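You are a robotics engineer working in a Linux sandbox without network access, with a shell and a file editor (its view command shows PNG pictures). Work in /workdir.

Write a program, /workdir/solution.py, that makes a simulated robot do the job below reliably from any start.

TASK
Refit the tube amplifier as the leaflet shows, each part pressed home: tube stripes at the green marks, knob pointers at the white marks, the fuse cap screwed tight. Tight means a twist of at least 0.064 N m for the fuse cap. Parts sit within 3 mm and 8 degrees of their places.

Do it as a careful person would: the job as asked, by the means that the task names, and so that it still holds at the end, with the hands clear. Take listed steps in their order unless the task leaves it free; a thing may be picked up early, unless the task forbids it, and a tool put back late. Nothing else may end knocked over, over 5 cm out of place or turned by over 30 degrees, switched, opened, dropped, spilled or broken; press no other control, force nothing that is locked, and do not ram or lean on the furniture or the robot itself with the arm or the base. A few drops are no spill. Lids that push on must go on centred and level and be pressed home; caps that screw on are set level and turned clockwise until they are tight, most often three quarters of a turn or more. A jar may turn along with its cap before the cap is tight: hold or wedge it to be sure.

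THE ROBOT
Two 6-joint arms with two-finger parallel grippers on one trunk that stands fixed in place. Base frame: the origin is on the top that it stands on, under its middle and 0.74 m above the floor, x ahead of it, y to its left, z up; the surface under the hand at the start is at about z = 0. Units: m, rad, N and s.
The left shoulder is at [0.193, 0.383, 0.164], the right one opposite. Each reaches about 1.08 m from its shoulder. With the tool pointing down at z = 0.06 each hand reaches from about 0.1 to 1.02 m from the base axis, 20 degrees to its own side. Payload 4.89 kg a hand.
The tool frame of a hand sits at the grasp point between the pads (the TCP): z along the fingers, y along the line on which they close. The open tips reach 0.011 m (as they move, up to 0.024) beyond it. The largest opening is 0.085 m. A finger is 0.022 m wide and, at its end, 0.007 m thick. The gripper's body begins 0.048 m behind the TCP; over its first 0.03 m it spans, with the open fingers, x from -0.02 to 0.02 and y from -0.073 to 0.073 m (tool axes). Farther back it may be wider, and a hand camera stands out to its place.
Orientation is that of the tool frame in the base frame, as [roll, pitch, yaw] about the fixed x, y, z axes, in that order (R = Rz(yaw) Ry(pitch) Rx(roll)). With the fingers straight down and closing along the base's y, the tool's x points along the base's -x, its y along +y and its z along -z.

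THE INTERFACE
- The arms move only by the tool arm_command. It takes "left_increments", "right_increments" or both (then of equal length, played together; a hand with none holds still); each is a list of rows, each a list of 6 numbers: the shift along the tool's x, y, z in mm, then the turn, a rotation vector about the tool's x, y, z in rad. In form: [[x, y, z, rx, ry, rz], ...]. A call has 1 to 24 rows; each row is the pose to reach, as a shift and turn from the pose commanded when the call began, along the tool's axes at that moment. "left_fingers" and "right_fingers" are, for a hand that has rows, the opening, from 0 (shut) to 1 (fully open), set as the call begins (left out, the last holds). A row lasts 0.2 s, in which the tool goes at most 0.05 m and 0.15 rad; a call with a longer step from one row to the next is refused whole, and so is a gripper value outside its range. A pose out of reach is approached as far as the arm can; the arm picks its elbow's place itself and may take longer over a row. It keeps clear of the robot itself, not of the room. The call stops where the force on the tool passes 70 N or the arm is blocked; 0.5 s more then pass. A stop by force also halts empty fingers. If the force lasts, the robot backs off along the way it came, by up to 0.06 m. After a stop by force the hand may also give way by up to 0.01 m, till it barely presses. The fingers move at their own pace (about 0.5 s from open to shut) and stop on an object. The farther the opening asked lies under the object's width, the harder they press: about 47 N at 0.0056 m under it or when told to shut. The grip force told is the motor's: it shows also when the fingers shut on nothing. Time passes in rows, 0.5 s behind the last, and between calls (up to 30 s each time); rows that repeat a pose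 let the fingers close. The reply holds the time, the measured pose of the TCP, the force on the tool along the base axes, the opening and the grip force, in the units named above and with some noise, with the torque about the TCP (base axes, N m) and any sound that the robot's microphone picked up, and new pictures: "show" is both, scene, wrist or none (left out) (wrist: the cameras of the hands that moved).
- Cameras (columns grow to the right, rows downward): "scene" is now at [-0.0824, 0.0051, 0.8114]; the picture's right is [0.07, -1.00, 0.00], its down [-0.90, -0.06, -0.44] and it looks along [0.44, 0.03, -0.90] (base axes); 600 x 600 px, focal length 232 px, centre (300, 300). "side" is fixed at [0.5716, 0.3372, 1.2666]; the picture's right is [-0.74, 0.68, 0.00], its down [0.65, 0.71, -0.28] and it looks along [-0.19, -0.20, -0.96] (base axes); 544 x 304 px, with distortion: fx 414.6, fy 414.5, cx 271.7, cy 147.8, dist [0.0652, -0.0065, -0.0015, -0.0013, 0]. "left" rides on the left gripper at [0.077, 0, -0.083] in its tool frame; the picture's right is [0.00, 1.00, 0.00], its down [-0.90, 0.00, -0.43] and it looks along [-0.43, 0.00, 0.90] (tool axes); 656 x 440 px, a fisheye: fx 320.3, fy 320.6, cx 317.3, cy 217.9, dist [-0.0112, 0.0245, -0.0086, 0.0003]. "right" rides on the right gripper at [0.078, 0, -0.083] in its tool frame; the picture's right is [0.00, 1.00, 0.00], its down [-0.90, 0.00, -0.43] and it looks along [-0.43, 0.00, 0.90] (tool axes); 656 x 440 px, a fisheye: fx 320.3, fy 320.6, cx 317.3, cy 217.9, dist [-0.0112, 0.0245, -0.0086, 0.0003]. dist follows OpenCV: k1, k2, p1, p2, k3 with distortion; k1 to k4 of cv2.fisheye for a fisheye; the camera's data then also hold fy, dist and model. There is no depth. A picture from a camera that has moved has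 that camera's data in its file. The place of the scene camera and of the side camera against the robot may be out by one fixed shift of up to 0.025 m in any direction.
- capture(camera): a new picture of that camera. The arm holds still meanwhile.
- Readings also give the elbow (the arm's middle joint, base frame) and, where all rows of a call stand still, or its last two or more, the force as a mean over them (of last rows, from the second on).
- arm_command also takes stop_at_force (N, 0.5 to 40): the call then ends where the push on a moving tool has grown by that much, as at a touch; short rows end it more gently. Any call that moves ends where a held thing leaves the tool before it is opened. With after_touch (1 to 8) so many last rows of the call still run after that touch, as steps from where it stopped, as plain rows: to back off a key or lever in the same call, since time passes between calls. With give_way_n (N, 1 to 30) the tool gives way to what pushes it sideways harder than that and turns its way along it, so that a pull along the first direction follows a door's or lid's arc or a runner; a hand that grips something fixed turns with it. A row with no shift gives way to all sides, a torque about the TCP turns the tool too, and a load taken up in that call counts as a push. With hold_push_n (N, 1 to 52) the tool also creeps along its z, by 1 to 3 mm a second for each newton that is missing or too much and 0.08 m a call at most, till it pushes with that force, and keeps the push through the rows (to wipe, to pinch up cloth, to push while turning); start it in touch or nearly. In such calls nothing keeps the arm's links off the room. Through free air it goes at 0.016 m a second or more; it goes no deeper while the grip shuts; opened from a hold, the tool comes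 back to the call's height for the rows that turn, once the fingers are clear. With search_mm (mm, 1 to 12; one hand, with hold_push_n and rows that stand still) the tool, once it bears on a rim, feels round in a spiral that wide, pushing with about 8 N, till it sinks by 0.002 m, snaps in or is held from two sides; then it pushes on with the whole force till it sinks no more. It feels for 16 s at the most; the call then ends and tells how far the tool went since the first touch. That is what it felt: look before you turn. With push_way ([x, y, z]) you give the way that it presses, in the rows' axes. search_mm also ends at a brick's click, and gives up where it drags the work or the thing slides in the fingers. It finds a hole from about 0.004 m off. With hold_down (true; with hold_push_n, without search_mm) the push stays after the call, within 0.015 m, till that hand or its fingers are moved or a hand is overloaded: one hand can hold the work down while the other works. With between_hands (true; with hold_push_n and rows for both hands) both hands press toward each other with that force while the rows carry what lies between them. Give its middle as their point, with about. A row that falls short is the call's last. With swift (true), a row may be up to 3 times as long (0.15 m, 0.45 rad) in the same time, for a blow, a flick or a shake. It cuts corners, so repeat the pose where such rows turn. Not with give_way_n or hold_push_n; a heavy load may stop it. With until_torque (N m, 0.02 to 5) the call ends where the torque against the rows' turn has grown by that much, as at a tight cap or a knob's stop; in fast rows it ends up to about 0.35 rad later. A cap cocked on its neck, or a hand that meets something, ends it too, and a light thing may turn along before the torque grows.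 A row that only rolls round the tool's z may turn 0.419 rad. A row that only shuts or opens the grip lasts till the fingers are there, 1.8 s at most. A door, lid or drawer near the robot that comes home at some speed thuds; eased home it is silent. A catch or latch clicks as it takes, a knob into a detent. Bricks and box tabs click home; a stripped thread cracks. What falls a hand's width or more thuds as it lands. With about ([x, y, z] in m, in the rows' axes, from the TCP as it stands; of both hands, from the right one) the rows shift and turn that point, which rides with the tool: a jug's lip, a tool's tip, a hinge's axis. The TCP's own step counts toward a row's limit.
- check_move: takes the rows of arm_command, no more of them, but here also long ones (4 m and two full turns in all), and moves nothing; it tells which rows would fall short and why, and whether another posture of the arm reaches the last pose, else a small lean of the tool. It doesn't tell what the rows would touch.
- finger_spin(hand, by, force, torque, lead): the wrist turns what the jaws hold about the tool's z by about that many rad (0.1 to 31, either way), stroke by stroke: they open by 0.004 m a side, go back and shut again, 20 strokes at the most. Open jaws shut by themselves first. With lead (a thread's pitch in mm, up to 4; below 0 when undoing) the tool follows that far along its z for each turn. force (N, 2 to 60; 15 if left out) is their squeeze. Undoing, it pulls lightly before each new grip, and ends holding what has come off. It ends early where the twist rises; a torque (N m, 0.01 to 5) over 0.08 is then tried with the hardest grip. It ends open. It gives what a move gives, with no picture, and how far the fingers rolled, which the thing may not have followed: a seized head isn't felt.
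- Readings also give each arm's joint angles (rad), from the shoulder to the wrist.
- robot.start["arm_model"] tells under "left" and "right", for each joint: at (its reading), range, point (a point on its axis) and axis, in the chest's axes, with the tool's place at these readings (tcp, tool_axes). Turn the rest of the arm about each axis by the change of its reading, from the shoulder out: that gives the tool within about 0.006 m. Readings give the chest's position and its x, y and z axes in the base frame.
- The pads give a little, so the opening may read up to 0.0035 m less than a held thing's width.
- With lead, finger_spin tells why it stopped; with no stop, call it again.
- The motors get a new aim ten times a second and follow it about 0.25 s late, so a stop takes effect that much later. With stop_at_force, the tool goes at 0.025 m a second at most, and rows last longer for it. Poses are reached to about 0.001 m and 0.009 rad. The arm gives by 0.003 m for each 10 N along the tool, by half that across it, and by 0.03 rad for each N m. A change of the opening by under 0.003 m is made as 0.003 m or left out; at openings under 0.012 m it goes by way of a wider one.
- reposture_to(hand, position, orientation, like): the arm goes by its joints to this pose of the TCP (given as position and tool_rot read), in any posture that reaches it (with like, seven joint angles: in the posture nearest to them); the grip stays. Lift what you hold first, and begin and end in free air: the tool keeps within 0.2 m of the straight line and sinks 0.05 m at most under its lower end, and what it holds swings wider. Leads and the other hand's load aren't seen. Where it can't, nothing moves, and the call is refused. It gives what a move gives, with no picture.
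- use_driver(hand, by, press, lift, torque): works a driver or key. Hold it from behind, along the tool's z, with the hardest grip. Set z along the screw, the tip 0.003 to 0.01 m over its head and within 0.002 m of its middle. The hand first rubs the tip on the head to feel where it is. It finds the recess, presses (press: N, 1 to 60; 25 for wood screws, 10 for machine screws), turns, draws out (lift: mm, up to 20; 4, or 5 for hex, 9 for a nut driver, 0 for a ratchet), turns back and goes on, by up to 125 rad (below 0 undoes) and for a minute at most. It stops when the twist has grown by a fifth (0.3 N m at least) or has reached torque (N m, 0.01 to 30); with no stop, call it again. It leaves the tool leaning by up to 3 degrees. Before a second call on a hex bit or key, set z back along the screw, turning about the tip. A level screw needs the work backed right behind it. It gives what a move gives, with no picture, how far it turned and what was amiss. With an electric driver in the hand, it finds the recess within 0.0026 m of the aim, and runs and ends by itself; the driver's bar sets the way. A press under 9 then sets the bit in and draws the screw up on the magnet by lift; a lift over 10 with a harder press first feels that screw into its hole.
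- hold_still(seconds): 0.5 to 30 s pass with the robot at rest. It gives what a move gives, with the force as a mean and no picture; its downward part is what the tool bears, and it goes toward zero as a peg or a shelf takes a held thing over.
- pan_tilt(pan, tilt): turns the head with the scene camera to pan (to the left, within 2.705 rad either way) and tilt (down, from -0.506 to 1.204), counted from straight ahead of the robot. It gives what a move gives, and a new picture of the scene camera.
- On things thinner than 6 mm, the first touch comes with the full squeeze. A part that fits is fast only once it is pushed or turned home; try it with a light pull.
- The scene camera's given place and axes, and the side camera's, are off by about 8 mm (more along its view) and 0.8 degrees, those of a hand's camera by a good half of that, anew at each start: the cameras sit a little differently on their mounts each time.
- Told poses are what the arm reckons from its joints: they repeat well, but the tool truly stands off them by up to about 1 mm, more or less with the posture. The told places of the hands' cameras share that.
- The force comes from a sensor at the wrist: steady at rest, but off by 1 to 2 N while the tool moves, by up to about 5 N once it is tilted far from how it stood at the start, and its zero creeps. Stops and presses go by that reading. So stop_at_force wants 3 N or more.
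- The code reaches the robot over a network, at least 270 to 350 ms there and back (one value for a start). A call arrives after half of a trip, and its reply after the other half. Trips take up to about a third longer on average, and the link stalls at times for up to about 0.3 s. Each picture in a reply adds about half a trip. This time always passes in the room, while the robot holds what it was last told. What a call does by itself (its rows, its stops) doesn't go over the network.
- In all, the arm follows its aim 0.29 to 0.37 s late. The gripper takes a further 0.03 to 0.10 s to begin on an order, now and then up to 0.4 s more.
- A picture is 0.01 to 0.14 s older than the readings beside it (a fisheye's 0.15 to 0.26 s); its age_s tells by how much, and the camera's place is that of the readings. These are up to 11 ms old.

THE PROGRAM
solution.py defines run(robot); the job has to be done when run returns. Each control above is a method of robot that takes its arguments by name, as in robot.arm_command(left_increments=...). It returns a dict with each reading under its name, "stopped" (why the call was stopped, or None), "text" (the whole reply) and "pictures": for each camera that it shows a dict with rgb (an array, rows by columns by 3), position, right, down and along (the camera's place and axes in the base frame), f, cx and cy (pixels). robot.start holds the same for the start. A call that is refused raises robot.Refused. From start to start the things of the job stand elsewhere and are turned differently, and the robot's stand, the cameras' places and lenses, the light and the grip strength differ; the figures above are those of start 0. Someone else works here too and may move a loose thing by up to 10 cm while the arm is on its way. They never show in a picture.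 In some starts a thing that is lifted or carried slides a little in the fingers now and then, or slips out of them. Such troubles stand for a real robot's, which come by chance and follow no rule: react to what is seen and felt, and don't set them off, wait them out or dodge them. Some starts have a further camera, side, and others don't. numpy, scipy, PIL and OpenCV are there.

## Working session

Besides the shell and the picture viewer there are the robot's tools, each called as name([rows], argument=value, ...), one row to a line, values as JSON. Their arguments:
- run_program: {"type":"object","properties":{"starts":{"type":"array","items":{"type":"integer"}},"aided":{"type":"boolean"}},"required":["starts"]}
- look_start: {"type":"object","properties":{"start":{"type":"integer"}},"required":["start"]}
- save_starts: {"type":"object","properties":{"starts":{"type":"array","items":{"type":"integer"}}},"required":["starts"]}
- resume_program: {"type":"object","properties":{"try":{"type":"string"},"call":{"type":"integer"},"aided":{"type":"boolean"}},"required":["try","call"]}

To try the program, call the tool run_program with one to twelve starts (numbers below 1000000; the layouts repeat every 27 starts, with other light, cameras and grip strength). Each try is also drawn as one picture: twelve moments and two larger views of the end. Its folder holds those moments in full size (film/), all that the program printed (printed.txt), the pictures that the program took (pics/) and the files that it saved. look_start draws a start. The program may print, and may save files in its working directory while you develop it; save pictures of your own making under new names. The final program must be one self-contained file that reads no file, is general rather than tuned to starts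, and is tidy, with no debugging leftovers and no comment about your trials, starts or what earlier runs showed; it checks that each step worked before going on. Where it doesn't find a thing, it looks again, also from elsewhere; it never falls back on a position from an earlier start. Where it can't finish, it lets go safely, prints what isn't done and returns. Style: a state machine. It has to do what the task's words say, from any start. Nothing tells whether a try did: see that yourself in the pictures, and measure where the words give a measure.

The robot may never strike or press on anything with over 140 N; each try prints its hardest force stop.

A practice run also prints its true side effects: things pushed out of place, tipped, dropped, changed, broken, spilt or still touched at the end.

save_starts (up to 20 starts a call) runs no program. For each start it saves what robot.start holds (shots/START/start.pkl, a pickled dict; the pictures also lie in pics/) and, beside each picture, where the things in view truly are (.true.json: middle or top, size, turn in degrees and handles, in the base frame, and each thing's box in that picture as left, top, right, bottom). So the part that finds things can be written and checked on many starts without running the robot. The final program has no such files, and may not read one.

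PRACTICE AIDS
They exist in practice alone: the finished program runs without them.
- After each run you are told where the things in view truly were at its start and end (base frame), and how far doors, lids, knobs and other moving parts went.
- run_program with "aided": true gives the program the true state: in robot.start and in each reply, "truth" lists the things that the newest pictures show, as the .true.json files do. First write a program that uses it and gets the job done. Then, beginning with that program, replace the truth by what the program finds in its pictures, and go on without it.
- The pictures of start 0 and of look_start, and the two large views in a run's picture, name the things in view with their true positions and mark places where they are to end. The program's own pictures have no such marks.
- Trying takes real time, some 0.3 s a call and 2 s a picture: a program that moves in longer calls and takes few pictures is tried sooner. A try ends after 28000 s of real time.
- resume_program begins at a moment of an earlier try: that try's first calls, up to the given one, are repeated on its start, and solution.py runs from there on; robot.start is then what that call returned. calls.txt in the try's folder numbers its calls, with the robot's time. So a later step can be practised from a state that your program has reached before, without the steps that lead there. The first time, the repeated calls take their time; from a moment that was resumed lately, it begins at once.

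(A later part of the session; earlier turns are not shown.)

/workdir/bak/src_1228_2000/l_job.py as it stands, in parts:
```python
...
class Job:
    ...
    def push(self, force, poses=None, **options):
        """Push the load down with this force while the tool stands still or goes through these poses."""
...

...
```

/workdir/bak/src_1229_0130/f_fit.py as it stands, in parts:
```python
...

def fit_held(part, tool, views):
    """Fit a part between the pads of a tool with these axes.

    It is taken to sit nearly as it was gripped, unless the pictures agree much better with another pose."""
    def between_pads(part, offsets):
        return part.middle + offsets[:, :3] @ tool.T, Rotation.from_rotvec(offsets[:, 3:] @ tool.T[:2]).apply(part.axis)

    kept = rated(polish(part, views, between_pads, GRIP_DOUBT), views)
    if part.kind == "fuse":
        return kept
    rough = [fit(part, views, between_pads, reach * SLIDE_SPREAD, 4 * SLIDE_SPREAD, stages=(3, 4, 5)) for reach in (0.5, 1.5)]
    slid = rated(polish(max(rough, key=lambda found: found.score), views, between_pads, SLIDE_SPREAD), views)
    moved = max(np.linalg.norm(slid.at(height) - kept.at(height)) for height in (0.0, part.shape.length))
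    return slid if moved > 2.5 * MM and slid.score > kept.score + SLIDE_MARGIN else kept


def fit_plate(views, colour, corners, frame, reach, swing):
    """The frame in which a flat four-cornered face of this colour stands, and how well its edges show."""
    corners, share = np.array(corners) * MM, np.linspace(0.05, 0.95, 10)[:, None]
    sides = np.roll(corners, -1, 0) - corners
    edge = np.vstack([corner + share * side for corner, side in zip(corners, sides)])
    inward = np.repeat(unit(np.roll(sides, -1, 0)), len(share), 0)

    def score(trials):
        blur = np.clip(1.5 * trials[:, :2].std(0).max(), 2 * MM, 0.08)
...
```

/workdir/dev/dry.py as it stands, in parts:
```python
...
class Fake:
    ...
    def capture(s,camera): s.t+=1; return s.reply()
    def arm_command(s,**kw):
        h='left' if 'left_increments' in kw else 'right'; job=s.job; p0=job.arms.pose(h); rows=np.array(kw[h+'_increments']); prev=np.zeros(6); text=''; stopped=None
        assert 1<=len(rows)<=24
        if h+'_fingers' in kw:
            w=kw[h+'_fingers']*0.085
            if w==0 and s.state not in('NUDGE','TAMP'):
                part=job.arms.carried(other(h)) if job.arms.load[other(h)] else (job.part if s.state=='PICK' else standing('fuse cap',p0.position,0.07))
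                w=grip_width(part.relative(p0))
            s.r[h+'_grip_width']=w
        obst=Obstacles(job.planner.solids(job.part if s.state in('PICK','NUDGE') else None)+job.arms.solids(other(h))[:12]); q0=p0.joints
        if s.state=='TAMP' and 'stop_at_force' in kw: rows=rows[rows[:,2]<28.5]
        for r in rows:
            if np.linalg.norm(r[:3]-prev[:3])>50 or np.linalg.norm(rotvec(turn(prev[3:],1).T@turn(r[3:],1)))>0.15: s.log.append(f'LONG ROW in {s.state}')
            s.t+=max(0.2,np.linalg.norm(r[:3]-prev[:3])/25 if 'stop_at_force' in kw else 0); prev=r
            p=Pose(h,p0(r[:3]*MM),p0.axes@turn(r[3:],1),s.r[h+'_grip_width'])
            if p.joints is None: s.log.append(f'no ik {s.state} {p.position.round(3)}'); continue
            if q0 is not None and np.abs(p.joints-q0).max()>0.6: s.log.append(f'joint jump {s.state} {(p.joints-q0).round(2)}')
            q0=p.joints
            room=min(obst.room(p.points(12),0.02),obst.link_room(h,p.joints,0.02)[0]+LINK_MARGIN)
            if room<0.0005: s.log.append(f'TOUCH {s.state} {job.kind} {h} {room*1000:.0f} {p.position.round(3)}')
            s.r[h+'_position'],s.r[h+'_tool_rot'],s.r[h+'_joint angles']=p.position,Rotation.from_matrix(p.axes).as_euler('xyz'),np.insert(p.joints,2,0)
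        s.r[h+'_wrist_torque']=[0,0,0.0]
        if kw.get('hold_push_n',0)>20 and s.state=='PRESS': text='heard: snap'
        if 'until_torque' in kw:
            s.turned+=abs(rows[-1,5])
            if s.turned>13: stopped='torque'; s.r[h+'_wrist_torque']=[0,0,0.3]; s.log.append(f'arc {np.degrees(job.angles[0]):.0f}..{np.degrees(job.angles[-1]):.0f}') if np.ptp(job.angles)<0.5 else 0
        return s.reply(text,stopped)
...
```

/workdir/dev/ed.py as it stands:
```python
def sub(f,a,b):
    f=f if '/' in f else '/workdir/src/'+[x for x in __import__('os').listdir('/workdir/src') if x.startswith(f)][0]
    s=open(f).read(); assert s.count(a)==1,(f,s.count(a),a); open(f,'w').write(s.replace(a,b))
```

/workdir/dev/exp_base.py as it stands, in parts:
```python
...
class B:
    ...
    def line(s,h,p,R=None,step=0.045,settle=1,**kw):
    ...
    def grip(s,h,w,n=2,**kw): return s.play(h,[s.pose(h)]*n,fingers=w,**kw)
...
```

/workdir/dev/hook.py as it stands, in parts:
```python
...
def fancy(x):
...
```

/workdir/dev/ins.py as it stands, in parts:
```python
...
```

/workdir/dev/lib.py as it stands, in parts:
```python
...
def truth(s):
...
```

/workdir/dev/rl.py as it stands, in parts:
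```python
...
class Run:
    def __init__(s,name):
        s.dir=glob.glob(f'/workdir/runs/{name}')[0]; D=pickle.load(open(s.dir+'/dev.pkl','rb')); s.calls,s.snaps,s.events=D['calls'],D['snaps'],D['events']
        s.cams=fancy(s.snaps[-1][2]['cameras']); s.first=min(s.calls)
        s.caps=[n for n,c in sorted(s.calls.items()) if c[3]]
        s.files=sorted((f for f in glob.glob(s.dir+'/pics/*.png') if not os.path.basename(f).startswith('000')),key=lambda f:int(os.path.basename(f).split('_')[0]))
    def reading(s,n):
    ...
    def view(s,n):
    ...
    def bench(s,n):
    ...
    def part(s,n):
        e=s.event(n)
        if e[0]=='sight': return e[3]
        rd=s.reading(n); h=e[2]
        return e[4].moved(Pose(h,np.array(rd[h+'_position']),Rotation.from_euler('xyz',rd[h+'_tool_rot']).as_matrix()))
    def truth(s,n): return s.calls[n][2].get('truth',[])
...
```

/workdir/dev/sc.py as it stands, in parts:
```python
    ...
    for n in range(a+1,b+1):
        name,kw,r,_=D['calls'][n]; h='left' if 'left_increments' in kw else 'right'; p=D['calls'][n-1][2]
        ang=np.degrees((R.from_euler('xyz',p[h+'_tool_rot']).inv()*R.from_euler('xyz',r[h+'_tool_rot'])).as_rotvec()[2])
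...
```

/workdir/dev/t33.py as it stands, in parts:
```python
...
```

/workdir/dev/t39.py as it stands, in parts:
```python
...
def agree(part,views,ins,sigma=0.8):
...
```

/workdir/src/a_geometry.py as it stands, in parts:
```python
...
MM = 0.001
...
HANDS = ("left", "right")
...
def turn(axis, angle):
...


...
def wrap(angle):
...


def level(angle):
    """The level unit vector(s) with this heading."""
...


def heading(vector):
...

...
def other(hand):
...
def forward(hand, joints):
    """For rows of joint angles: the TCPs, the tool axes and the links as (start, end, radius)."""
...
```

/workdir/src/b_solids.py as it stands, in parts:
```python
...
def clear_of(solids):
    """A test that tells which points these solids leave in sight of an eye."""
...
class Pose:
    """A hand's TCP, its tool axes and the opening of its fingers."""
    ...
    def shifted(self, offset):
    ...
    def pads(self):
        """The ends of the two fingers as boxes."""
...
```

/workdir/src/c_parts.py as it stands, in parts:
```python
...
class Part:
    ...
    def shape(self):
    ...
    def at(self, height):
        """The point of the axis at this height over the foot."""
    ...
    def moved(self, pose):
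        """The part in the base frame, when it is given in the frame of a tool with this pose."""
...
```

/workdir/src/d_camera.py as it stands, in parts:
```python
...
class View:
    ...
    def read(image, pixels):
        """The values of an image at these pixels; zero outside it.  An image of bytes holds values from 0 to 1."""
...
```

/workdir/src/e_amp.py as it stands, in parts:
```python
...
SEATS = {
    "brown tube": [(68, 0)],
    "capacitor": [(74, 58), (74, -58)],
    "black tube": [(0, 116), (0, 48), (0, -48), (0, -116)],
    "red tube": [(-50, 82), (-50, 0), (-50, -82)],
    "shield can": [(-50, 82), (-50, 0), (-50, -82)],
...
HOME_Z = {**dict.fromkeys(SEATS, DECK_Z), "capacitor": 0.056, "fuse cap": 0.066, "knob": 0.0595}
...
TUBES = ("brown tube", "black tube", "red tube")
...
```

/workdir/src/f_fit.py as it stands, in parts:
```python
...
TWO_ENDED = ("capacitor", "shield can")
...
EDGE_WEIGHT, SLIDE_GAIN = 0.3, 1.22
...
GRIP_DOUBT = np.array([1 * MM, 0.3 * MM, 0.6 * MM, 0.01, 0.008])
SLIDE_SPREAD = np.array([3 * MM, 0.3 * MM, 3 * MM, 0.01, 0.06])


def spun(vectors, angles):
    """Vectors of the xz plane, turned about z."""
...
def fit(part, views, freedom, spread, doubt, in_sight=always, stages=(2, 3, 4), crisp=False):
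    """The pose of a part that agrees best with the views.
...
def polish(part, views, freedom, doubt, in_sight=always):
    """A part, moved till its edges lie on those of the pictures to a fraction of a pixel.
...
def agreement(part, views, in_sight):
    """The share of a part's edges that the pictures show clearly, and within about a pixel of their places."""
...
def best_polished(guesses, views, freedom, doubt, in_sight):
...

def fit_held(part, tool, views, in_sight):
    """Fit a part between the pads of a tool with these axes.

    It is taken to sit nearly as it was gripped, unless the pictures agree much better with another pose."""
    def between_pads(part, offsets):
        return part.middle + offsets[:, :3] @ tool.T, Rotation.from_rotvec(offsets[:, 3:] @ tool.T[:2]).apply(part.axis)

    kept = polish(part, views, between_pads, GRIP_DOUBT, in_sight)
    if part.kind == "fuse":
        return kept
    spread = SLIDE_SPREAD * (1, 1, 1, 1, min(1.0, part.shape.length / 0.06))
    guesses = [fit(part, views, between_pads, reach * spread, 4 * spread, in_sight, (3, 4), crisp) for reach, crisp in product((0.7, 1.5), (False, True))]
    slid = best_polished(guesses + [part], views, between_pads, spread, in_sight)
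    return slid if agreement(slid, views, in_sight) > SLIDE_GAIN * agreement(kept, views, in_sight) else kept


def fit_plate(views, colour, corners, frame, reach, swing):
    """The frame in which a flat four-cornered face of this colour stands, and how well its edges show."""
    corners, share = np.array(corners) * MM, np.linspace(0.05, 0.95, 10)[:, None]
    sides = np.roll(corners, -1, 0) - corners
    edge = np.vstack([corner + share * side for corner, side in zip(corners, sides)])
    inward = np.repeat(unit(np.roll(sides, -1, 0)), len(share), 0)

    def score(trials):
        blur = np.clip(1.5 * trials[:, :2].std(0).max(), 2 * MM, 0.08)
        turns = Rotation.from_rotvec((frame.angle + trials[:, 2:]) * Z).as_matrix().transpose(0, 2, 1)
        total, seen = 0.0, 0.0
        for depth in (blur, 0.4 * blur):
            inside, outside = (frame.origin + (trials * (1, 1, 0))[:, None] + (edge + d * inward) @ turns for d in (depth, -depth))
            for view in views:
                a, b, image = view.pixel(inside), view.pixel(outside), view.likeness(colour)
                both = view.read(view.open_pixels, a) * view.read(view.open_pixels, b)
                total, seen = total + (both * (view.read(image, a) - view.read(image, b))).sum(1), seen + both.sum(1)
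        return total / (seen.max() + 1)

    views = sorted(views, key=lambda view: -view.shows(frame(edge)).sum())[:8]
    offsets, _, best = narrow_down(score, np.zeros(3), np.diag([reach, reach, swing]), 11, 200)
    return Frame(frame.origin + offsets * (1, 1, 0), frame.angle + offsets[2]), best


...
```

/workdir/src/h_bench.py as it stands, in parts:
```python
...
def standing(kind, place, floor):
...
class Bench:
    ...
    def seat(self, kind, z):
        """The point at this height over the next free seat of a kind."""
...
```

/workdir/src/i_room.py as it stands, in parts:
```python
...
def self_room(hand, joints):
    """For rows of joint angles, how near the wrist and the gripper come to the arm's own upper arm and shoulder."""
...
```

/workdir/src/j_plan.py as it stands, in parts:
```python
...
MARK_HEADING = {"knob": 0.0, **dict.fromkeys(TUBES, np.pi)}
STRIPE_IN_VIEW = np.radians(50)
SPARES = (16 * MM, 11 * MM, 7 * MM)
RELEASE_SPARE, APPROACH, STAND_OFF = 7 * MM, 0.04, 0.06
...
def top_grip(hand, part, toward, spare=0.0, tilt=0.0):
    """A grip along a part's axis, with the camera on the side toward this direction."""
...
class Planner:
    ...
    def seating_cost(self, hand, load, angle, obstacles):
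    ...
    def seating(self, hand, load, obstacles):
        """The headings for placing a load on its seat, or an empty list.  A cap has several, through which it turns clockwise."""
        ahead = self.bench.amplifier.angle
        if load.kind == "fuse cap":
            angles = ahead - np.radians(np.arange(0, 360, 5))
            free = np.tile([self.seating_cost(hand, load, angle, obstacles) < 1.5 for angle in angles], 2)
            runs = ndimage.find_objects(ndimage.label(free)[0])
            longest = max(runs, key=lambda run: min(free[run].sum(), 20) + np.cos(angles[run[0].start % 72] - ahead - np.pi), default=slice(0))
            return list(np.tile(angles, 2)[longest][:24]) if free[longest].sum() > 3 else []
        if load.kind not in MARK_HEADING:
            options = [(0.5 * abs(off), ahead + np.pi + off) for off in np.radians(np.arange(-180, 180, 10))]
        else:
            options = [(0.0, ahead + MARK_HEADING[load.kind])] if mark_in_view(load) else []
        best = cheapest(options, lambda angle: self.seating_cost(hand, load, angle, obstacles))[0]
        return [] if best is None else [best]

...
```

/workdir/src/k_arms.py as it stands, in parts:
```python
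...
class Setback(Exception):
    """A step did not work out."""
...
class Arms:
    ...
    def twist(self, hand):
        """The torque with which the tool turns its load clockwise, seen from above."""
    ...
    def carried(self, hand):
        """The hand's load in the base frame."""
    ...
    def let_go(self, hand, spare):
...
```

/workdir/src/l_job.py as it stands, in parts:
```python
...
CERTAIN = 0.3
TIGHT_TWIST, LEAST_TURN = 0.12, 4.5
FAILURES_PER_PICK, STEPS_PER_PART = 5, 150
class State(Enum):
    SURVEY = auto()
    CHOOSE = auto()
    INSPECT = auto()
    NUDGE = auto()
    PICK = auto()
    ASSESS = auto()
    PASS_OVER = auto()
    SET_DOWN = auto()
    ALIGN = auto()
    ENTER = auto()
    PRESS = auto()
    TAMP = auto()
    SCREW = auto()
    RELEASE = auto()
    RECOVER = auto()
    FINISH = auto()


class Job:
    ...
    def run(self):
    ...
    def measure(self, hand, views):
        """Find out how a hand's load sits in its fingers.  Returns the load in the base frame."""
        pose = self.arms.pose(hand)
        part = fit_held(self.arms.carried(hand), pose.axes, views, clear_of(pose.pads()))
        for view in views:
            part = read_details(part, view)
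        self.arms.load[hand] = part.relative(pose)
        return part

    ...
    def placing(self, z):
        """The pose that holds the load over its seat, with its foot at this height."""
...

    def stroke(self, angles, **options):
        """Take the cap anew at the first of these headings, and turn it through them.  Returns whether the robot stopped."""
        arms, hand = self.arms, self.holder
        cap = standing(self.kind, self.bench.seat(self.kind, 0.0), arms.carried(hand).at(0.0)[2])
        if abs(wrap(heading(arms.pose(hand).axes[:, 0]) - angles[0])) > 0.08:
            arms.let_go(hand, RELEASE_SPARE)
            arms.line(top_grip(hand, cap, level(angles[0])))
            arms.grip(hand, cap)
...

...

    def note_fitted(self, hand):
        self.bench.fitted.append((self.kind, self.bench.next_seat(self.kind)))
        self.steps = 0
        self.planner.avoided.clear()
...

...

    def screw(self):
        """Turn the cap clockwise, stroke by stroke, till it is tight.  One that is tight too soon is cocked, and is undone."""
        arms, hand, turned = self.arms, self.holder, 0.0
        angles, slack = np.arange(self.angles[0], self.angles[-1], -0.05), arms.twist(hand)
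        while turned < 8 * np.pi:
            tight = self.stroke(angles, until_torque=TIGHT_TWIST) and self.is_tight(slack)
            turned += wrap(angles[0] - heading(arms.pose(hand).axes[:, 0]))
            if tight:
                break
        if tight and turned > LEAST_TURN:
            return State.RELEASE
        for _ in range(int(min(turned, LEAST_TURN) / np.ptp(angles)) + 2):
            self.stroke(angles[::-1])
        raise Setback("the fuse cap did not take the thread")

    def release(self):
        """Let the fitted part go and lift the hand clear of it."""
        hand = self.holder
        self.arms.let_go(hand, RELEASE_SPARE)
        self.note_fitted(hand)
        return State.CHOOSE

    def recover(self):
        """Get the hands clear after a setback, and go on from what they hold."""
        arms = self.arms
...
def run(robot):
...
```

```bash
cd /workdir/dev; export OMP_NUM_THREADS=1 OPENBLAS_NUM_THREADS=1; python t33.py 020_start47 862 864 'knob' | cut -c1-230; python t33.py 020_start47 939 950 'knob' | cut -c1-230; python rl.py 020_start47 full 430 431 943 949
```

```text
862 arm l {} [ 326.4 -429.2   49.8] [-180.     0.1  115.6] [-0.1, -0.6, -0.7] [0.06, -0.03, -0.06] [([0.326, -0.43, 0.029], -155.0, 0)]
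863 cap l {'camera': 'left'} [ 326.4 -429.2   49.8] [-180.     0.1  115.6] [-0.1, -0.6, -0.7] [0.06, -0.03, -0.06] [([0.326, -0.43, 0.029], -155.0, 0)]
864 arm l {} [331.9 -24.  220.4] [-179.8   -8.6  179.6] [0.0, -0.2, -0.5] [-0.01, -0.01, -0.04] [([0.329, -0.024, 0.2], -91.0, 9)]
939 cap l {'camera': 'left'} [110.  140.3  70.5] [179.9   0.2 -38.8] [0.3, -0.5, -0.6] [0.02, 0.03, -0.04] [([0.11, 0.14, 0.01], 51.0, 0)]
940 arm l {'stop_at_force': 8} [109.  140.5  29. ] [-179.8   -0.1  -39.2] [0.5, 0.1, 0.1] [-0.04, 0.06, -0.04] [([0.11, 0.14, 0.01], 51.0, 0)]
941 arm l {'left_fingers': 0.0} [109.1 140.5  29.2] [-179.8   -0.2  -39.2] [0.0, 0.2, 0.2] [-0.07, -0.02, -0.03] [([0.11, 0.14, 0.01], 51.0, 0)]
942 arm l {} [109.  140.4  49.4] [-179.8   -0.1  -39.2] [0.3, -0.4, -1.4] [0.01, 0.05, -0.03] [([0.11, 0.14, 0.03], 51.0, 0)]
943 cap l {'camera': 'left'} [109.  140.4  49.4] [-179.8   -0.1  -39.2] [0.3, -0.4, -1.4] [0.01, 0.05, -0.03] [([0.11, 0.14, 0.029], 51.0, 0)]
944 arm l {} [227.9  -8.8 231.1] [-175.4    0.3   83.8] [-0.2, 0.2, -0.8] [-0.08, -0.02, -0.03] [([0.227, -0.009, 0.214], 174.0, 5)]
945 arm l {} [ 333.1 -123.5  220. ] [-179.8   -8.6  179.4] [0.5, 0.0, -0.5] [-0.05, 0.08, -0.05] [([0.33, -0.124, 0.203], -91.0, 9)]
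946 cap l {'camera': 'left'} [ 333.1 -123.5  220. ] [-179.8   -8.6  179.4] [0.5, 0.0, -0.5] [-0.05, 0.08, -0.05] [([0.33, -0.124, 0.203], -91.0, 9)]
947 arm l {} [ 252.5 -173.   156.4] [-179.9   -0.4  179.4] [0.2, 0.3, -0.1] [-0.09, 0.01, -0.04] [([0.252, -0.174, 0.139], -91.0, 0)]
948 arm l {'stop_at_force': 8} [ 251.8 -173.4  116.7] [-179.9    0.1  179.4] [0.9, 0.0, -0.3] [-0.01, 0.11, -0.03] [([0.252, -0.174, 0.099], -91.0, 0)]
949 cap l {'camera': 'left'} [ 251.8 -173.4  116.7] [-179.9    0.1  179.4] [0.9, 0.0, -0.3] [-0.01, 0.11, -0.03] [([0.252, -0.174, 0.1], -91.0, 0)]
950 arm l {'stop_at_force': 8} [ 255.2 -173.2  107.5] [-180.    -0.3  179.9] [0.5, -0.1, -0.8] [0.0, 0.08, -0.02] [([0.255, -0.174, 0.09], -90.0, 0)]
```

View /workdir/v/a.png

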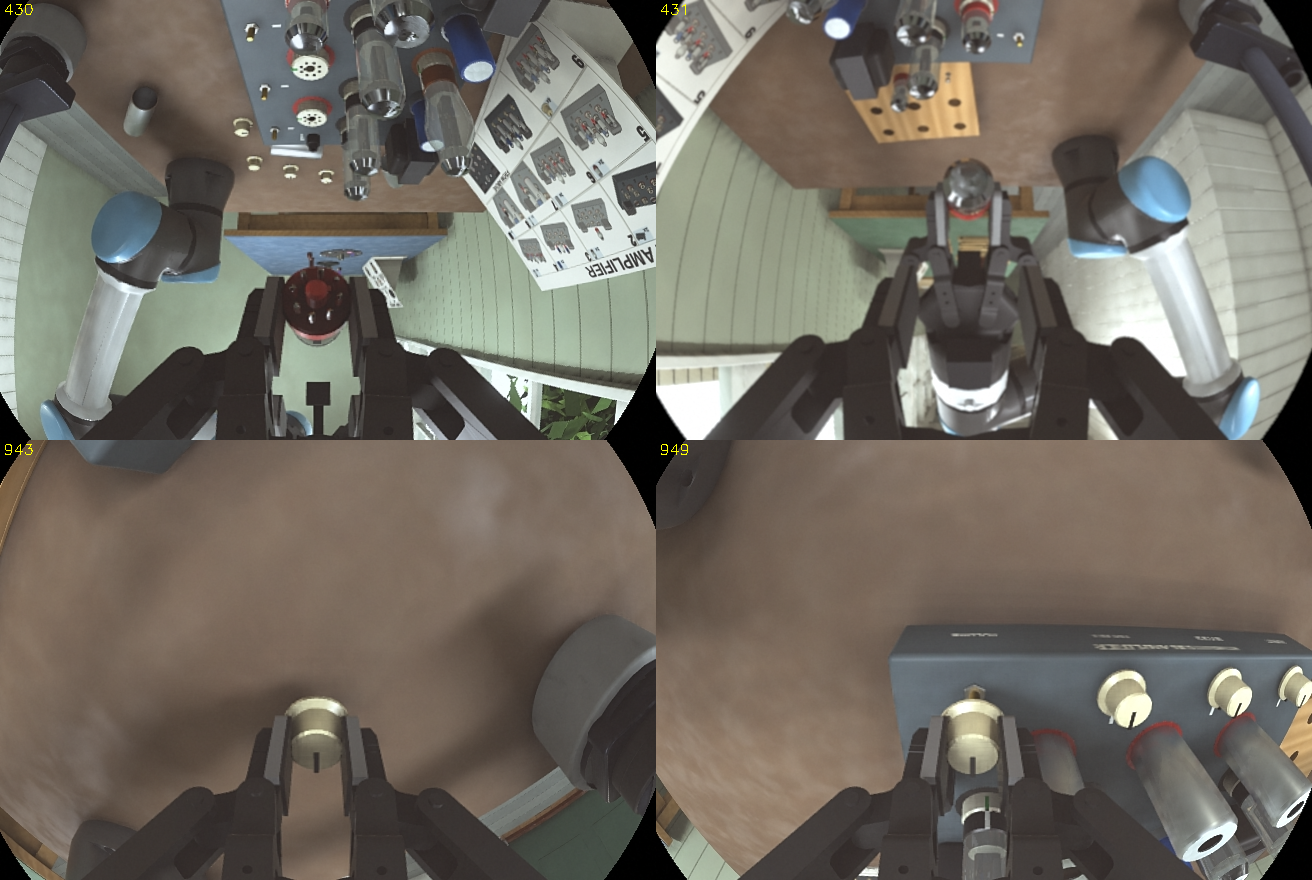

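```bash
cd /workdir/dev; export OMP_NUM_THREADS=1 OPENBLAS_NUM_THREADS=1
for s in 41 47 52; do grep -B1 "fell short" ../runs/020_start$s/log.txt | grep -v '^--' | grep -v '!!' | cut -c1-330; done; n=$(grep -n "did not get hold" ../runs/020_start37/log.txt | cut -d: -f1); sed -n "$((n-6)),$((n+8))p" ../runs/020_start37/log.txt | cut -c1-200; python ins.py 020_start41 020_start47 | cut -c1-170 | head -44
```

```text
#533 t1430 cpu215 SET_DOWN shield can 12
#533 t1430 cpu218 SET_DOWN shield can 12
   #120 l {'stop_at_force': 8} (121.7 -284.1 47.0) F[0.5, 0.6, -0.9] Tz-0.01 w44.5 ["left hand out of reach, approached as far as the arm can: row 2 (row 2: the arm would meet the robot's body; short by 0.016 m and 0.0 rad)"]
   #188 l {'stop_at_force': 8} (121.6 -284.7 46.4) F[0.5, 0.5, -0.6] Tz-0.02 w45.2 ["left hand out of reach, approached as far as the arm can: row 2 (row 2: the arm would meet the robot's body; short by 0.016 m and 0.0 rad)"]
   #297 sight l True d(-1.0 0.5 0.1) s0.53 ax25.1 | err(-0.7 -0.4 0.3) yaw112.0 tilt91
#303 t817 cpu151 PICK black tube 5
#152 t405 cpu58 RELEASE capacitor 1
#154 t409 cpu58 CHOOSE capacitor 2
#154 t409 cpu58 INSPECT capacitor 2 (523.5 -36.4 14.7)
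   #158 sight r True d(0.2 -0.1 0.0) s0.61 ax0.2 c0.38 | err(0.7 -0.5 -0.2) yaw-180.0 tilt90
#158 t416 cpu58 PICK capacitor 2
   #162 sight r True d(0.1 0.1 0.2) s0.62 ax0.1 c0.38 | err(0.8 -0.4 -0.1) yaw-180.0 tilt90
!! Setback: the right hand did not get hold of the capacitor.
#165 t430 cpu59 RECOVER capacitor 2
#166 t432 cpu59 CHOOSE capacitor 2
#166 t432 cpu59 SURVEY capacitor 2
   locate n168 d(-0.2 -0.4 0.0) a0.03
   missing [] mem496
#220 t549 cpu94 CHOOSE capacitor 2
#220 t549 cpu94 INSPECT capacitor 2 (554.9 -40.5 14.4)
   #225 sight r True d(0.0 0.2 0.1) s0.72 ax6.0 | err(-0.0 -0.3 0.5) yaw-84.0 tilt90
== 020_start41
#90 brown t r p1 -10.7 21.5  s0.55 err(0.9 0.8 -0.1) yaw-91.0 tilt1 : 13.0 P25* 14.1
#122 capacit l p1 -1.4 -3.3  s0.67 err(-0.3 1.3 -0.3) yaw51.0 tilt0 : 4.3 P25 P35* 12.3
#157 capacit l p1 -3.0 6.6  s0.64 err(1.3 -0.0 -0.1) yaw-50.0 tilt0 : 4.3 P25 P35* 11.9
#215 black t r p3 4.9 -3.1  s0.43 err(0.4 0.5 0.5) yaw-86.0 tilt1 : 12.1 P25* 13.5
#242 black t l p0 -5.5 7.1  s0.21 err(0.2 0.5 -0.0) yaw-91.0 tilt0 : 11.9 P25* 13.2
#287 black t l p2 7.1 6.6  s0.28 err(-0.4 0.3 -0.0) yaw-89.0 tilt0 : 12.3 P25* 13.4
#333 black t r p1 13.3 10.7  s0.45 err(0.5 1.0 0.3) yaw-91.0 tilt0 : 12.0 P25* 13.3
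#395 red tub l p3 -4.9 -2.5  s0.55 err(-0.2 0.2 0.6) yaw-91.0 tilt0 : 11.7 P25* 12.8
#420 red tub l p0 0.1 -0.3  s0.49 err(0.1 0.8 0.6) yaw-91.0 tilt0 : 11.9 P25* 13.4
#447 red tub r p0 168.7 -2.6  s0.41 err(0.5 1.3 0.2) yaw-89.0 tilt1 : 12.0 P25* 13.2
#478 shield  l p1 2.3 0.2  s0.37 err(-0.3 0.2 0.5) yaw0.0 tilt0 : 13.0 P25 P35* 14.5
#512 shield  l p1 -5.2 1.8  s0.00 err(0.1 0.2 0.4) yaw1.0 tilt0 : 12.7 P25* 14.0
#568 shield  r p4 -3.3 5.3  s0.30 err(0.4 1.1 1.2) yaw0.0 tilt0 : 12.4 P25* 13.8
#613 fuse ca r p0 -2.9 3.7  s0.54 : 1.8 P6 S8 6.6 T T T T T T T T T T T T T T T T T T T T T T T T T T T T T T T T T T T T T T T T
#851 knob l p0 -5.7 -1.2  s0.55 err(0.2 0.9 0.8) yaw-90.0 tilt0 : 12.4 P24* 13.7
== 020_start47
#71 brown t l p0 -9.8 0.9  s0.49 err(-0.4 1.7 -0.4) yaw-90.0 tilt0 : 12.8 P25* 14.0
#103 capacit l p1 2.1 1.4  s0.68 err(-0.8 1.3 -0.3) yaw50.0 tilt0 : 4.2 P25 P35* 12.2
#273 capacit r p1 -6.0 4.4  s0.73 err(0.8 0.1 -0.0) yaw-63.0 tilt1 : 4.5 P25 P35* 11.8
#311 black t l p1 2.9 6.0  s0.43 err(-0.8 0.6 0.3) yaw-89.0 tilt0 : 12.1 P25* 13.3
#331 black t l p0 -3.1 5.2  s0.29 err(-0.1 1.2 0.2) yaw-95.0 tilt0 : 12.2 P25* 13.4
#353 black t l p0 0.9 10.7  s0.34 err(-0.7 0.9 0.9) yaw-89.0 tilt0 : 12.3 P25* 13.3
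#373 black t l p0 -4.0 4.2  s0.33 err(-0.6 1.4 0.5) yaw-89.0 tilt0 : 11.9 P25* 13.2
#408 red tub r p1 12.4 -1.7  s0.63 err(-0.1 0.8 0.9) yaw-89.0 tilt0 : 11.6 P25* 13.2
#494 red tub r p5 -1.2 12.7  s0.67 err(-0.2 1.1 0.4) yaw-90.0 tilt0 : 12.1 P25* 13.3
#514 red tub l p0 -1.7 12.4  s0.47 err(-0.1 1.5 0.9) yaw-90.0 tilt0 : 12.0 P25* 13.2
#622 shield  l p2 -4.3 -0.7  s0.31 err(-0.4 1.2 1.2) yaw0.0 tilt1 : 12.7 P25 P35* 14.4
#656 shield  l p1 -4.7 1.0  s0.26 err(-1.3 1.6 1.2) yaw0.0 tilt0 : 12.5 P25* 14.1
#691 shield  l p1 -1.8 3.0  s0.34 err(-0.6 0.8 0.8) yaw24.0 tilt0 : 12.5 P25* 14.5
#737 fuse ca r p0 -2.8 4.0  s0.60 : 2.2 P6 S8 6.6 T T T T T T T T T T T T T T
#846 knob l p0 -3.3 1.7  s0.68 err(-0.3 1.1 0.1) yaw-90.0 tilt0 : 12.9 P24* 14.3
```

```bash
cd /workdir/dev; export OMP_NUM_THREADS=1 OPENBLAS_NUM_THREADS=1; cat > t51.py <<'E'
from rl import *
def seg(a,b,c,d):
    s=np.linspace(a,b,30); t=np.linspace(c,d,30); return np.linalg.norm(s[:,None]-t,axis=-1).min()
ok=[]
for d in sorted(glob.glob('/workdir/runs/019*')+glob.glob('/workdir/runs/020*')):
    D=pickle.load(open(d+'/dev.pkl','rb'))
    for n,(name,kw,r,_) in D['calls'].items():
        if name!='arm_command': continue
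        h='left' if 'left_increments' in kw else 'right'; q=np.delete(r[h+'_joint angles'],2); q2=np.delete(r[other(h)+'_joint angles'],2)
        L=forward(h,q)[2]; L2=forward(other(h),q2)[2]
        post=[seg(a[0],b[0],np.array([0,0,0.]),np.array([-0.08,0,0.9]))-rad for a,b,rad in L[:6]]
        oth=min(seg(a[0],b[0],c[0],e[0])-rad-r2 for a,b,rad in L[:6] for c,e,r2 in L2)
        if 'out of reach' in r['text']:
            why=r['text'][r['text'].index('out of reach'):].split('\n')[0][40:150]
            print(d[-7:],n,h,np.round(r[h+'_position'],3),q.round(2),(np.array(post)*1000).round(),round(oth*1000),round(self_room(h,q)[0]*1000),why)
        else: ok.append(post+[oth])
ok=np.array(ok); print((np.sort(ok,0)[[0,3,10,30]]*1000).round())
E
python t51.py
```

```text
start47 120 left [ 0.122 -0.284  0.047] [ 1.13  0.72  1.39  1.87  1.1  -2.06] [ 87.  81. 222. 253. 240. 299.] 68 274 rm can: row 2 (row 2: the arm would meet the robot's body; short by 0.016 m and 0.0 rad)
start47 188 left [ 0.122 -0.285  0.046] [1.13 0.73 1.38 1.87 1.1  1.06] [ 86.  80. 222. 254. 241. 300.] 67 274 rm can: row 2 (row 2: the arm would meet the robot's body; short by 0.016 m and 0.0 rad)
[[ 54.  49.  96.  62.  52.  48.  38.]
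 [ 55.  49.  96.  65.  55.  61.  40.]
 [ 57.  52. 143.  67.  56.  77.  42.]
 [ 61.  55. 155.  72.  68.  86.  49.]]
```

```bash
cd /workdir/dev; export OMP_NUM_THREADS=1 OPENBLAS_NUM_THREADS=1; cat > e2.py <<'E'
from ed import sub
s=open('/workdir/src/l_job.py').read()
a=s.index('    def stroke(self, angles'); b=s.index('    def note_fitted')
s=s[:a]+'''    def regrip_cap(self, angle):
        """Take the cap on its holder anew, at this heading.  Returns the twist that the wrist reads while the fingers are open."""
        arms, hand = self.arms, self.holder
        cap = standing(self.kind, self.bench.seat(self.kind, 0.0), max(arms.carried(hand).at(0.0)[2], HOME_Z[self.kind]))
        arms.let_go(hand, RELEASE_SPARE)
        arms.line(top_grip(hand, cap, level(angle)))
        slack = arms.twist(hand)
        arms.grip(hand, cap)
        return slack

    def turn_cap(self, angle):
        """Turn the cap to this heading under a light push.  Returns the twist that the wrist then reads."""
        arms, hand = self.arms, self.holder
        foot = self.bench.seat(self.kind, arms.carried(hand).at(0.0)[2])
        swing = wrap(heading(arms.pose(hand).axes[:, 0]) - angle)
        arms.push(hand, 4, [placing(hand, arms.load[hand], foot, angle + share * swing) for share in (0.65, 0.3, 0.0)])
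        return arms.twist(hand)

'''+s[b:]
a=s.index('    def screw(self)'); b=s.index('    def release(self)')
s=s[:a]+'''    def screw(self):
        """Turn the cap clockwise, step by step, till it takes the twist of a tight cap twice in a row.  One that binds too soon is cocked."""
        slacks, turned = [], 0.0
        while turned < MOST_TURN:
            slacks.append(self.regrip_cap(self.angles[0]))
            for before, angle in zip(self.angles, self.angles[1:]):
                turned += before - angle
                if all(self.turn_cap(angle - further) > np.median(slacks) + TIGHT_TWIST for further in (0.0, 0.07)):
                    return State.RELEASE if turned > LEAST_TURN else State.UNSCREW
        return State.UNSCREW

    def unscrew(self):
        """Undo the cap till a light pull lifts it off.  If it stays fast, let it go and stop."""
        arms, hand = self.arms, self.holder
        for _ in range(int(MOST_TURN / np.ptp(self.angles))):
            if not arms.line(arms.pose(hand).shifted(0.015 * Z), 2 * MM, stop_at_force=4):
                raise Setback("the fuse cap did not take the thread")
            self.regrip_cap(self.angles[-1])
            for angle in self.angles[-2::-1]:
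                self.turn_cap(angle)
        arms.let_go(hand, RELEASE_SPARE)
        return State.FINISH

'''+s[b:]
open('/workdir/src/l_job.py','w').write(s)
sub('l','TIGHT_TWIST, LEAST_TURN = 0.12, 4.5','TIGHT_TWIST, LEAST_TURN, MOST_TURN = 0.1, 4.5, 25.0')
sub('l','    SCREW = auto()\n','    SCREW = auto()\n    UNSCREW = auto()\n')
sub('j','''            angles = ahead - np.radians(np.arange(0, 360, 5))
            free = np.tile([self.seating_cost(hand, load, angle, obstacles) < 1.5 for angle in angles], 2)
            runs = ndimage.find_objects(ndimage.label(free)[0])
            longest = max(runs, key=lambda run: min(free[run].sum(), 20) + np.cos(angles[run[0].start % 72] - ahead - np.pi), default=slice(0))
            return list(np.tile(angles, 2)[longest][:24]) if free[longest].sum() > 3 else []
''','''            angles = ahead - np.radians(np.arange(0, 720, 5))
            free = np.tile([self.seating_cost(hand, load, angle, obstacles) < 1.5 for angle in angles[:72]], 2)
            arcs = [angles[run][:24] for run in ndimage.find_objects(ndimage.label(free)[0])]
            arc = max(arcs, key=lambda arc: min(len(arc), 20) - np.cos(arc[0] - ahead), default=[])
            return list(np.linspace(arc[0], arc[-1], int(np.ptp(arc) / TURN_STEP) + 2)) if len(arc) > 3 else []
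''')
sub('j','STRIPE_IN_VIEW = np.radians(50)','STRIPE_IN_VIEW, TURN_STEP = np.radians(50), np.radians(14)')
E
python e2.py; cat > t52.py <<'E'
# agreement of the kept fit for all logged measures of a batch
from rl import *
from multiprocessing import Pool
def setup(R,e):
    n=e[1][-1]; h=e[2]; rd=R.reading(n); pose=Pose(h,np.array(rd[h+'_position']),Rotation.from_euler('xyz',rd[h+'_tool_rot']).as_matrix(),rd[h+'_grip_width'])
    return pose,[R.view(k) for k in e[1]],fancy(e[3]).moved(pose),fancy(e[4]).moved(pose),[x for x in R.snaps if x[0]<n][-1][1]
def one(run):
    R=Run(run); out=[]
    for e in R.events:
        if e[0]!='measure': continue
        pose,V,before,after,st=setup(R,e); ins=clear_of(pose.pads())
        out.append((run,e[1][-1],before.kind,st,agreement(after,V,ins),[round(agreement(after,[v],ins),2) for v in V]))
    return out
if __name__=='__main__':
    A=sum(Pool(2).map(one,[os.path.basename(d) for d in sorted(glob.glob('/workdir/runs/020*'))],1),[])
    pickle.dump(A,open('cache/agree.pkl','wb'))
    for k in SEATS:
        for st in ('PASS_OVER','ASSESS','ALIGN'):
            a=sorted((x for x in A if x[2]==k and x[3]==st),key=lambda x:x[4])
            if a: print(k,st,len(a),'med %.2f'%a[len(a)//2][4],' '.join(f'{x[0][-2:]}#{x[1]}:{x[4]:.2f}' for x in a[:5]))
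E
time python t52.py
```

```text
brown tube PASS_OVER 7 med 0.34 41#77:0.30 37#74:0.32 37#95:0.33 53#97:0.34 53#76:0.35
brown tube ASSESS 10 med 0.46 50#66:0.37 42#66:0.40 35#66:0.42 53#103:0.44 47#66:0.44
brown tube ALIGN 8 med 0.43 50#71:0.36 42#71:0.37 41#90:0.37 53#109:0.41 35#71:0.43
capacitor PASS_OVER 17 med 0.52 50#123:0.36 50#88:0.37 53#162:0.41 35#90:0.44 47#91:0.47
capacitor ASSESS 16 med 0.56 50#129:0.47 53#168:0.47 52#94:0.49 50#94:0.49 47#267:0.49
capacitor ALIGN 16 med 0.57 50#135:0.40 50#100:0.42 53#174:0.49 42#134:0.52 47#273:0.53
black tube PASS_OVER 42 med 0.37 50#159:0.22 53#199:0.24 50#180:0.25 53#220:0.28 50#172:0.28
black tube ASSESS 45 med 0.48 50#247:0.35 50#267:0.37 53#361:0.37 50#186:0.38 53#254:0.40
black tube ALIGN 32 med 0.45 50#192:0.30 50#231:0.35 53#339:0.35 53#386:0.35 53#319:0.36
red tube PASS_OVER 33 med 0.31 47#451:0.19 50#402:0.23 50#421:0.23 50#310:0.24 50#448:0.24
red tube ASSESS 35 med 0.46 47#446:0.16 50#388:0.31 53#425:0.31 50#435:0.35 50#339:0.36
red tube ALIGN 25 med 0.45 50#344:0.33 50#434:0.34 47#494:0.37 42#380:0.37 50#460:0.40
shield can PASS_OVER 24 med 0.46 50#549:0.33 50#479:0.34 50#512:0.35 53#533:0.39 53#565:0.41
shield can ASSESS 24 med 0.64 50#555:0.52 50#485:0.53 50#518:0.53 41#562:0.57 53#539:0.57
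shield can ALIGN 24 med 0.60 50#524:0.40 50#561:0.42 50#491:0.42 42#471:0.53 53#609:0.53
fuse ASSESS 8 med 0.42 42#558:0.31 50#577:0.33 35#503:0.36 41#586:0.38 53#626:0.42
fuse ALIGN 8 med 0.36 50#582:0.22 41#591:0.30 42#564:0.31 52#554:0.36 53#631:0.36
fuse cap ASSESS 9 med 0.32 53#906:0.17 50#602:0.23 53#648:0.29 41#608:0.31 42#583:0.32
fuse cap ALIGN 8 med 0.38 47#737:0.26 50#607:0.27 52#576:0.31 41#613:0.38 53#653:0.38
knob ASSESS 34 med 0.43 35#765:0.24 52#685:0.27 50#862:0.31 42#895:0.33 42#845:0.33
knob ALIGN 31 med 0.48 50#775:0.20 42#826:0.29 50#839:0.37 37#735:0.38 50#868:0.39
real	0m10.216s
user	0m17.654s
sys	0m0.557s
```

```bash
cd /workdir/dev; export OMP_NUM_THREADS=1 OPENBLAS_NUM_THREADS=1; cat > e3.py <<'E'
from ed import sub
s=open('/workdir/src/f_fit.py').read()
a=s.index('def fit_held('); b=s.index('def fit_plate(')
s=s[:a]+'''def fit_held(part, tool, views):
    """Fit a part between the pads of a tool with this pose.

    It is taken to sit nearly as it was gripped, unless the pictures agree much better with a slide or a swing."""
    def between_pads(part, offsets):
        return part.middle + offsets[:, :3] @ tool.axes.T, Rotation.from_rotvec(offsets[:, 3:] @ tool.axes.T[:2]).apply(part.axis)

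    def swung(angle):
        swing, pivot = turn(tool.axes[:, 1], angle), tool(0.012 * Z)
        return replace(part, middle=pivot + swing @ (part.middle - pivot), axis=swing @ part.axis, blank=part.blank @ swing.T,
                       mark=None if part.mark is None else swing @ part.mark)

    in_sight = clear_of(tool.pads())
    kept = polish(part, views, between_pads, GRIP_DOUBT, in_sight)
    if part.kind == "fuse":
        return kept
    spread = SLIDE_SPREAD * (1, 1, 1, 1, min(1.0, part.shape.length / 0.06))
    guesses = [fit(part, views, between_pads, reach * spread, 4 * spread, in_sight, (3, 4), crisp) for reach, crisp in product((0.7, 1.5), (False, True))]
    swings = [fit(swung(angle), views, between_pads, SLIDE_SPREAD, 4 * SLIDE_SPREAD, in_sight, (3, 3)) for angle in SWINGS if part.kind in SIDE_HELD]
    slid = best_polished(guesses + [part] + sorted(swings, key=lambda guess: guess.score)[-2:], views, between_pads, spread, in_sight)
    return slid if agreement(slid, views, in_sight) > SLIDE_GAIN * agreement(kept, views, in_sight) else kept


'''+s[b:]
s=s.replace('''3 * MM, 0.01, 0.06])
''','''3 * MM, 0.01, 0.06])
SWINGS = (-0.9, -0.6, -0.3, 0.3, 0.6, 0.9)
SIDE_HELD = TUBES + TWO_ENDED
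''')
open('/workdir/src/f_fit.py','w').write(s)
sub('l','fit_held(self.arms.carried(hand), pose.axes, views, clear_of(pose.pads()))','fit_held(self.arms.carried(hand), pose, views)')
E
python e3.py; cat > t53.py <<'E'
# new fit_held on logged measures: changes, and recovery of synthetic swings
from t52 import *
def swing(part,tool,a,d):
    S=turn(tool.axes[:,1],a); pv=tool(0.012*Z); return replace(part,middle=pv+S@(part.middle-pv)+tool.axes@d,axis=S@part.axis)
def diff(a,b): return max(np.linalg.norm(a.at(0)-b.at(0)),np.linalg.norm(a.at(a.shape.length)-b.at(b.shape.length)))*1000
def one(run):
    R=Run(run); out=[]; rnd=np.random.default_rng(1)
    for k,e in enumerate(R.events):
        if e[0]!='measure': continue
        pose,V,before,after,st=setup(R,e); t=time.process_time(); ins=clear_of(pose.pads())
        if MODE=='same':
            p=fit_held(before,pose,V)
            T=[t for t in R.truth(e[1][0]) if np.linalg.norm(t['centre']-p.middle)<0.03]
            if diff(p,after)>1.5: print(run[-2:],e[1],p.kind,st,'moved %.1f'%diff(p,after),'agree %.2f %.2f'%(agreement(p,V,ins),agreement(after,V,ins)),'tilt %.0f'%np.degrees(np.arccos(p.axis[2])),[((1000*(p.middle-t['centre'])).round(1),t['tilt']) for t in T[:1]],flush=True)
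            out.append(time.process_time()-t)
        elif k%3==0 and before.kind!='fuse':
            a=rnd.uniform(-1,1)*(0.8 if st=='PASS_OVER' else 0.4); d=rnd.normal(size=3)*(2*MM,0,2*MM)
            p=fit_held(swing(after,pose,a,d),pose,V); out.append((before.kind,st,a,diff(p,after),diff(swing(after,pose,a,d),after)))
    return out
MODE=sys.argv[1]
if __name__=='__main__':
    A=sum(Pool(2).map(one,[os.path.basename(d) for d in sorted(glob.glob('/workdir/runs/'+sys.argv[2]))],1),[])
    if MODE=='same': print(len(A),np.mean(A))
    else:
        for k in SEATS:
            for st in ('PASS_OVER','ASSESS','ALIGN'):
                a=[x for x in A if x[0]==k and x[1]==st]
                if a: print(k,st,len(a),'bad:',' '.join(f'{x[2]:.2f}:{x[3]:.0f}/{x[4]:.0f}' for x in a if x[3]>3))
E
time timeout 570 python t53.py same '020*'
```

```text
47 [430, 431] red tube PASS_OVER moved 25.1 agree 0.33 0.27 tilt 76 [(array([0.5, 0.1, 0. ]), 77)]
47 [439, 440] red tube PASS_OVER moved 25.9 agree 0.36 0.27 tilt 78 [(array([-0.4,  0.1,  0.2]), 79)]
47 [446] red tube ASSESS moved 40.9 agree 0.20 0.16 tilt 80 [(array([-14.1,  -3.9,  22.4]), 79)]
456 0.9857429789780697
real	4m15.971s
user	7m37.040s
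sys	0m3.691s
```

```bash
cd /workdir/dev; export OMP_NUM_THREADS=1 OPENBLAS_NUM_THREADS=1; time timeout 570 python t53.py syn '020*'
```

```text
brown tube PASS_OVER 5 bad: 0.02:4/3 -0.30:11/27
brown tube ALIGN 5 bad: 
capacitor PASS_OVER 9 bad: 
capacitor ASSESS 7 bad: 
black tube PASS_OVER 8 bad: -0.27:6/13 -0.59:7/31 0.40:7/23 0.44:3/27 0.56:7/28
black tube ASSESS 24 bad: 0.37:40/24 -0.29:7/23 0.20:14/15
black tube ALIGN 6 bad: 0.22:22/20
red tube PASS_OVER 13 bad: 0.44:6/29 -0.54:25/32 0.44:34/24
red tube ASSESS 5 bad: 
red tube ALIGN 14 bad: 0.28:6/15
shield can PASS_OVER 8 bad: 
shield can ASSESS 8 bad: 0.29:7/19 0.26:7/19 0.28:10/17 0.29:10/19 -0.39:7/25
shield can ALIGN 8 bad: 0.26:74/19 0.28:19/17 -0.39:63/25 0.24:6/15 -0.39:32/25 0.37:10/25
fuse cap ASSESS 5 bad: 0.29:9/7 0.26:7/8 0.24:8/5 0.37:12/10
fuse cap ALIGN 1 bad: -0.17:5/5
knob ASSESS 12 bad: 0.29:3/5 0.37:4/7 -0.39:9/8 -0.39:6/7 -0.17:4/5 0.37:6/8 0.34:3/3 -0.35:8/5 0.37:4/8
knob ALIGN 11 bad: -0.39:7/6 0.24:4/4 -0.39:9/7 -0.17:5/4 0.29:3/5 -0.17:4/4 0.29:4/6 -0.20:7/4
real	1m28.921s
user	2m49.025s
sys	0m2.150s
```

```bash
cd /workdir/dev; export OMP_NUM_THREADS=1 OPENBLAS_NUM_THREADS=1; cat > slides.py <<'E'
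# true changes of a held thing's pose in the tool frame between calls
from rl import *
for d in sorted(sum([glob.glob(f'/workdir/runs/{a}') for a in sys.argv[1:]],[])):
    D=pickle.load(open(d+'/dev.pkl','rb')); last={}; out=[]
    for n,(name,kw,r,_) in sorted(D['calls'].items()):
        if name!='arm_command': continue
        st=[x for x in D['snaps'] if x[0]<n][-1][1]
        for h in HANDS:
            if h+'_fingers' in kw: last[h]=None if kw[h+'_fingers']>0 else ()
            if last.get(h) is None or st in('PRESS','SCREW','TAMP','NUDGE'): continue
            A=Rotation.from_euler('xyz',r[h+'_tool_rot']).as_matrix(); p=np.array(r[h+'_position'])
            T=[(t,(np.array(t['centre'])-p)@A*1000) for t in r.get('truth',[])]
            T=[(t,l) for t,l in T if abs(l[1])<4 and np.linalg.norm(l)<50]
            if not T: continue
            t,l=T[0]
            if last[h] and np.linalg.norm(l-last[h][0])>2.6 and t['name']==last[h][2]: out.append(f"#{last[h][1]}-{n} {st[:5]} {t['name'][:9]} {last[h][0].round().astype(int)[::2]}->{l.round().astype(int)[::2]}")
            last[h]=(l,n,t['name'])
    print(d[-11:],' | '.join(out))
E
python slides.py '019*' '020*' | cut -c1-600
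```

```text
/019_start0 
019_start11 
019_start12 
019_start13 
/019_start2 
/019_start3 
/019_start4 #276-277 SET_D black bas [18 36]->[ 0 40] | #277-278 SET_D black bas [ 0 40]->[ 8 39]
/019_start6 
020_start35 
020_start37 
020_start41 
020_start42 
020_start47 #427-428 PASS_ red based [-13  12]->[-13  24] | #453-454 PASS_ red based [ 4 40]->[ 6 40] | #942-944 ALIGN pointer k [ 1 19]->[ 0 17]
020_start50 
020_start52 #115-116 PASS_ blue capa [-14  12]->[-14  17]
020_start53 
```

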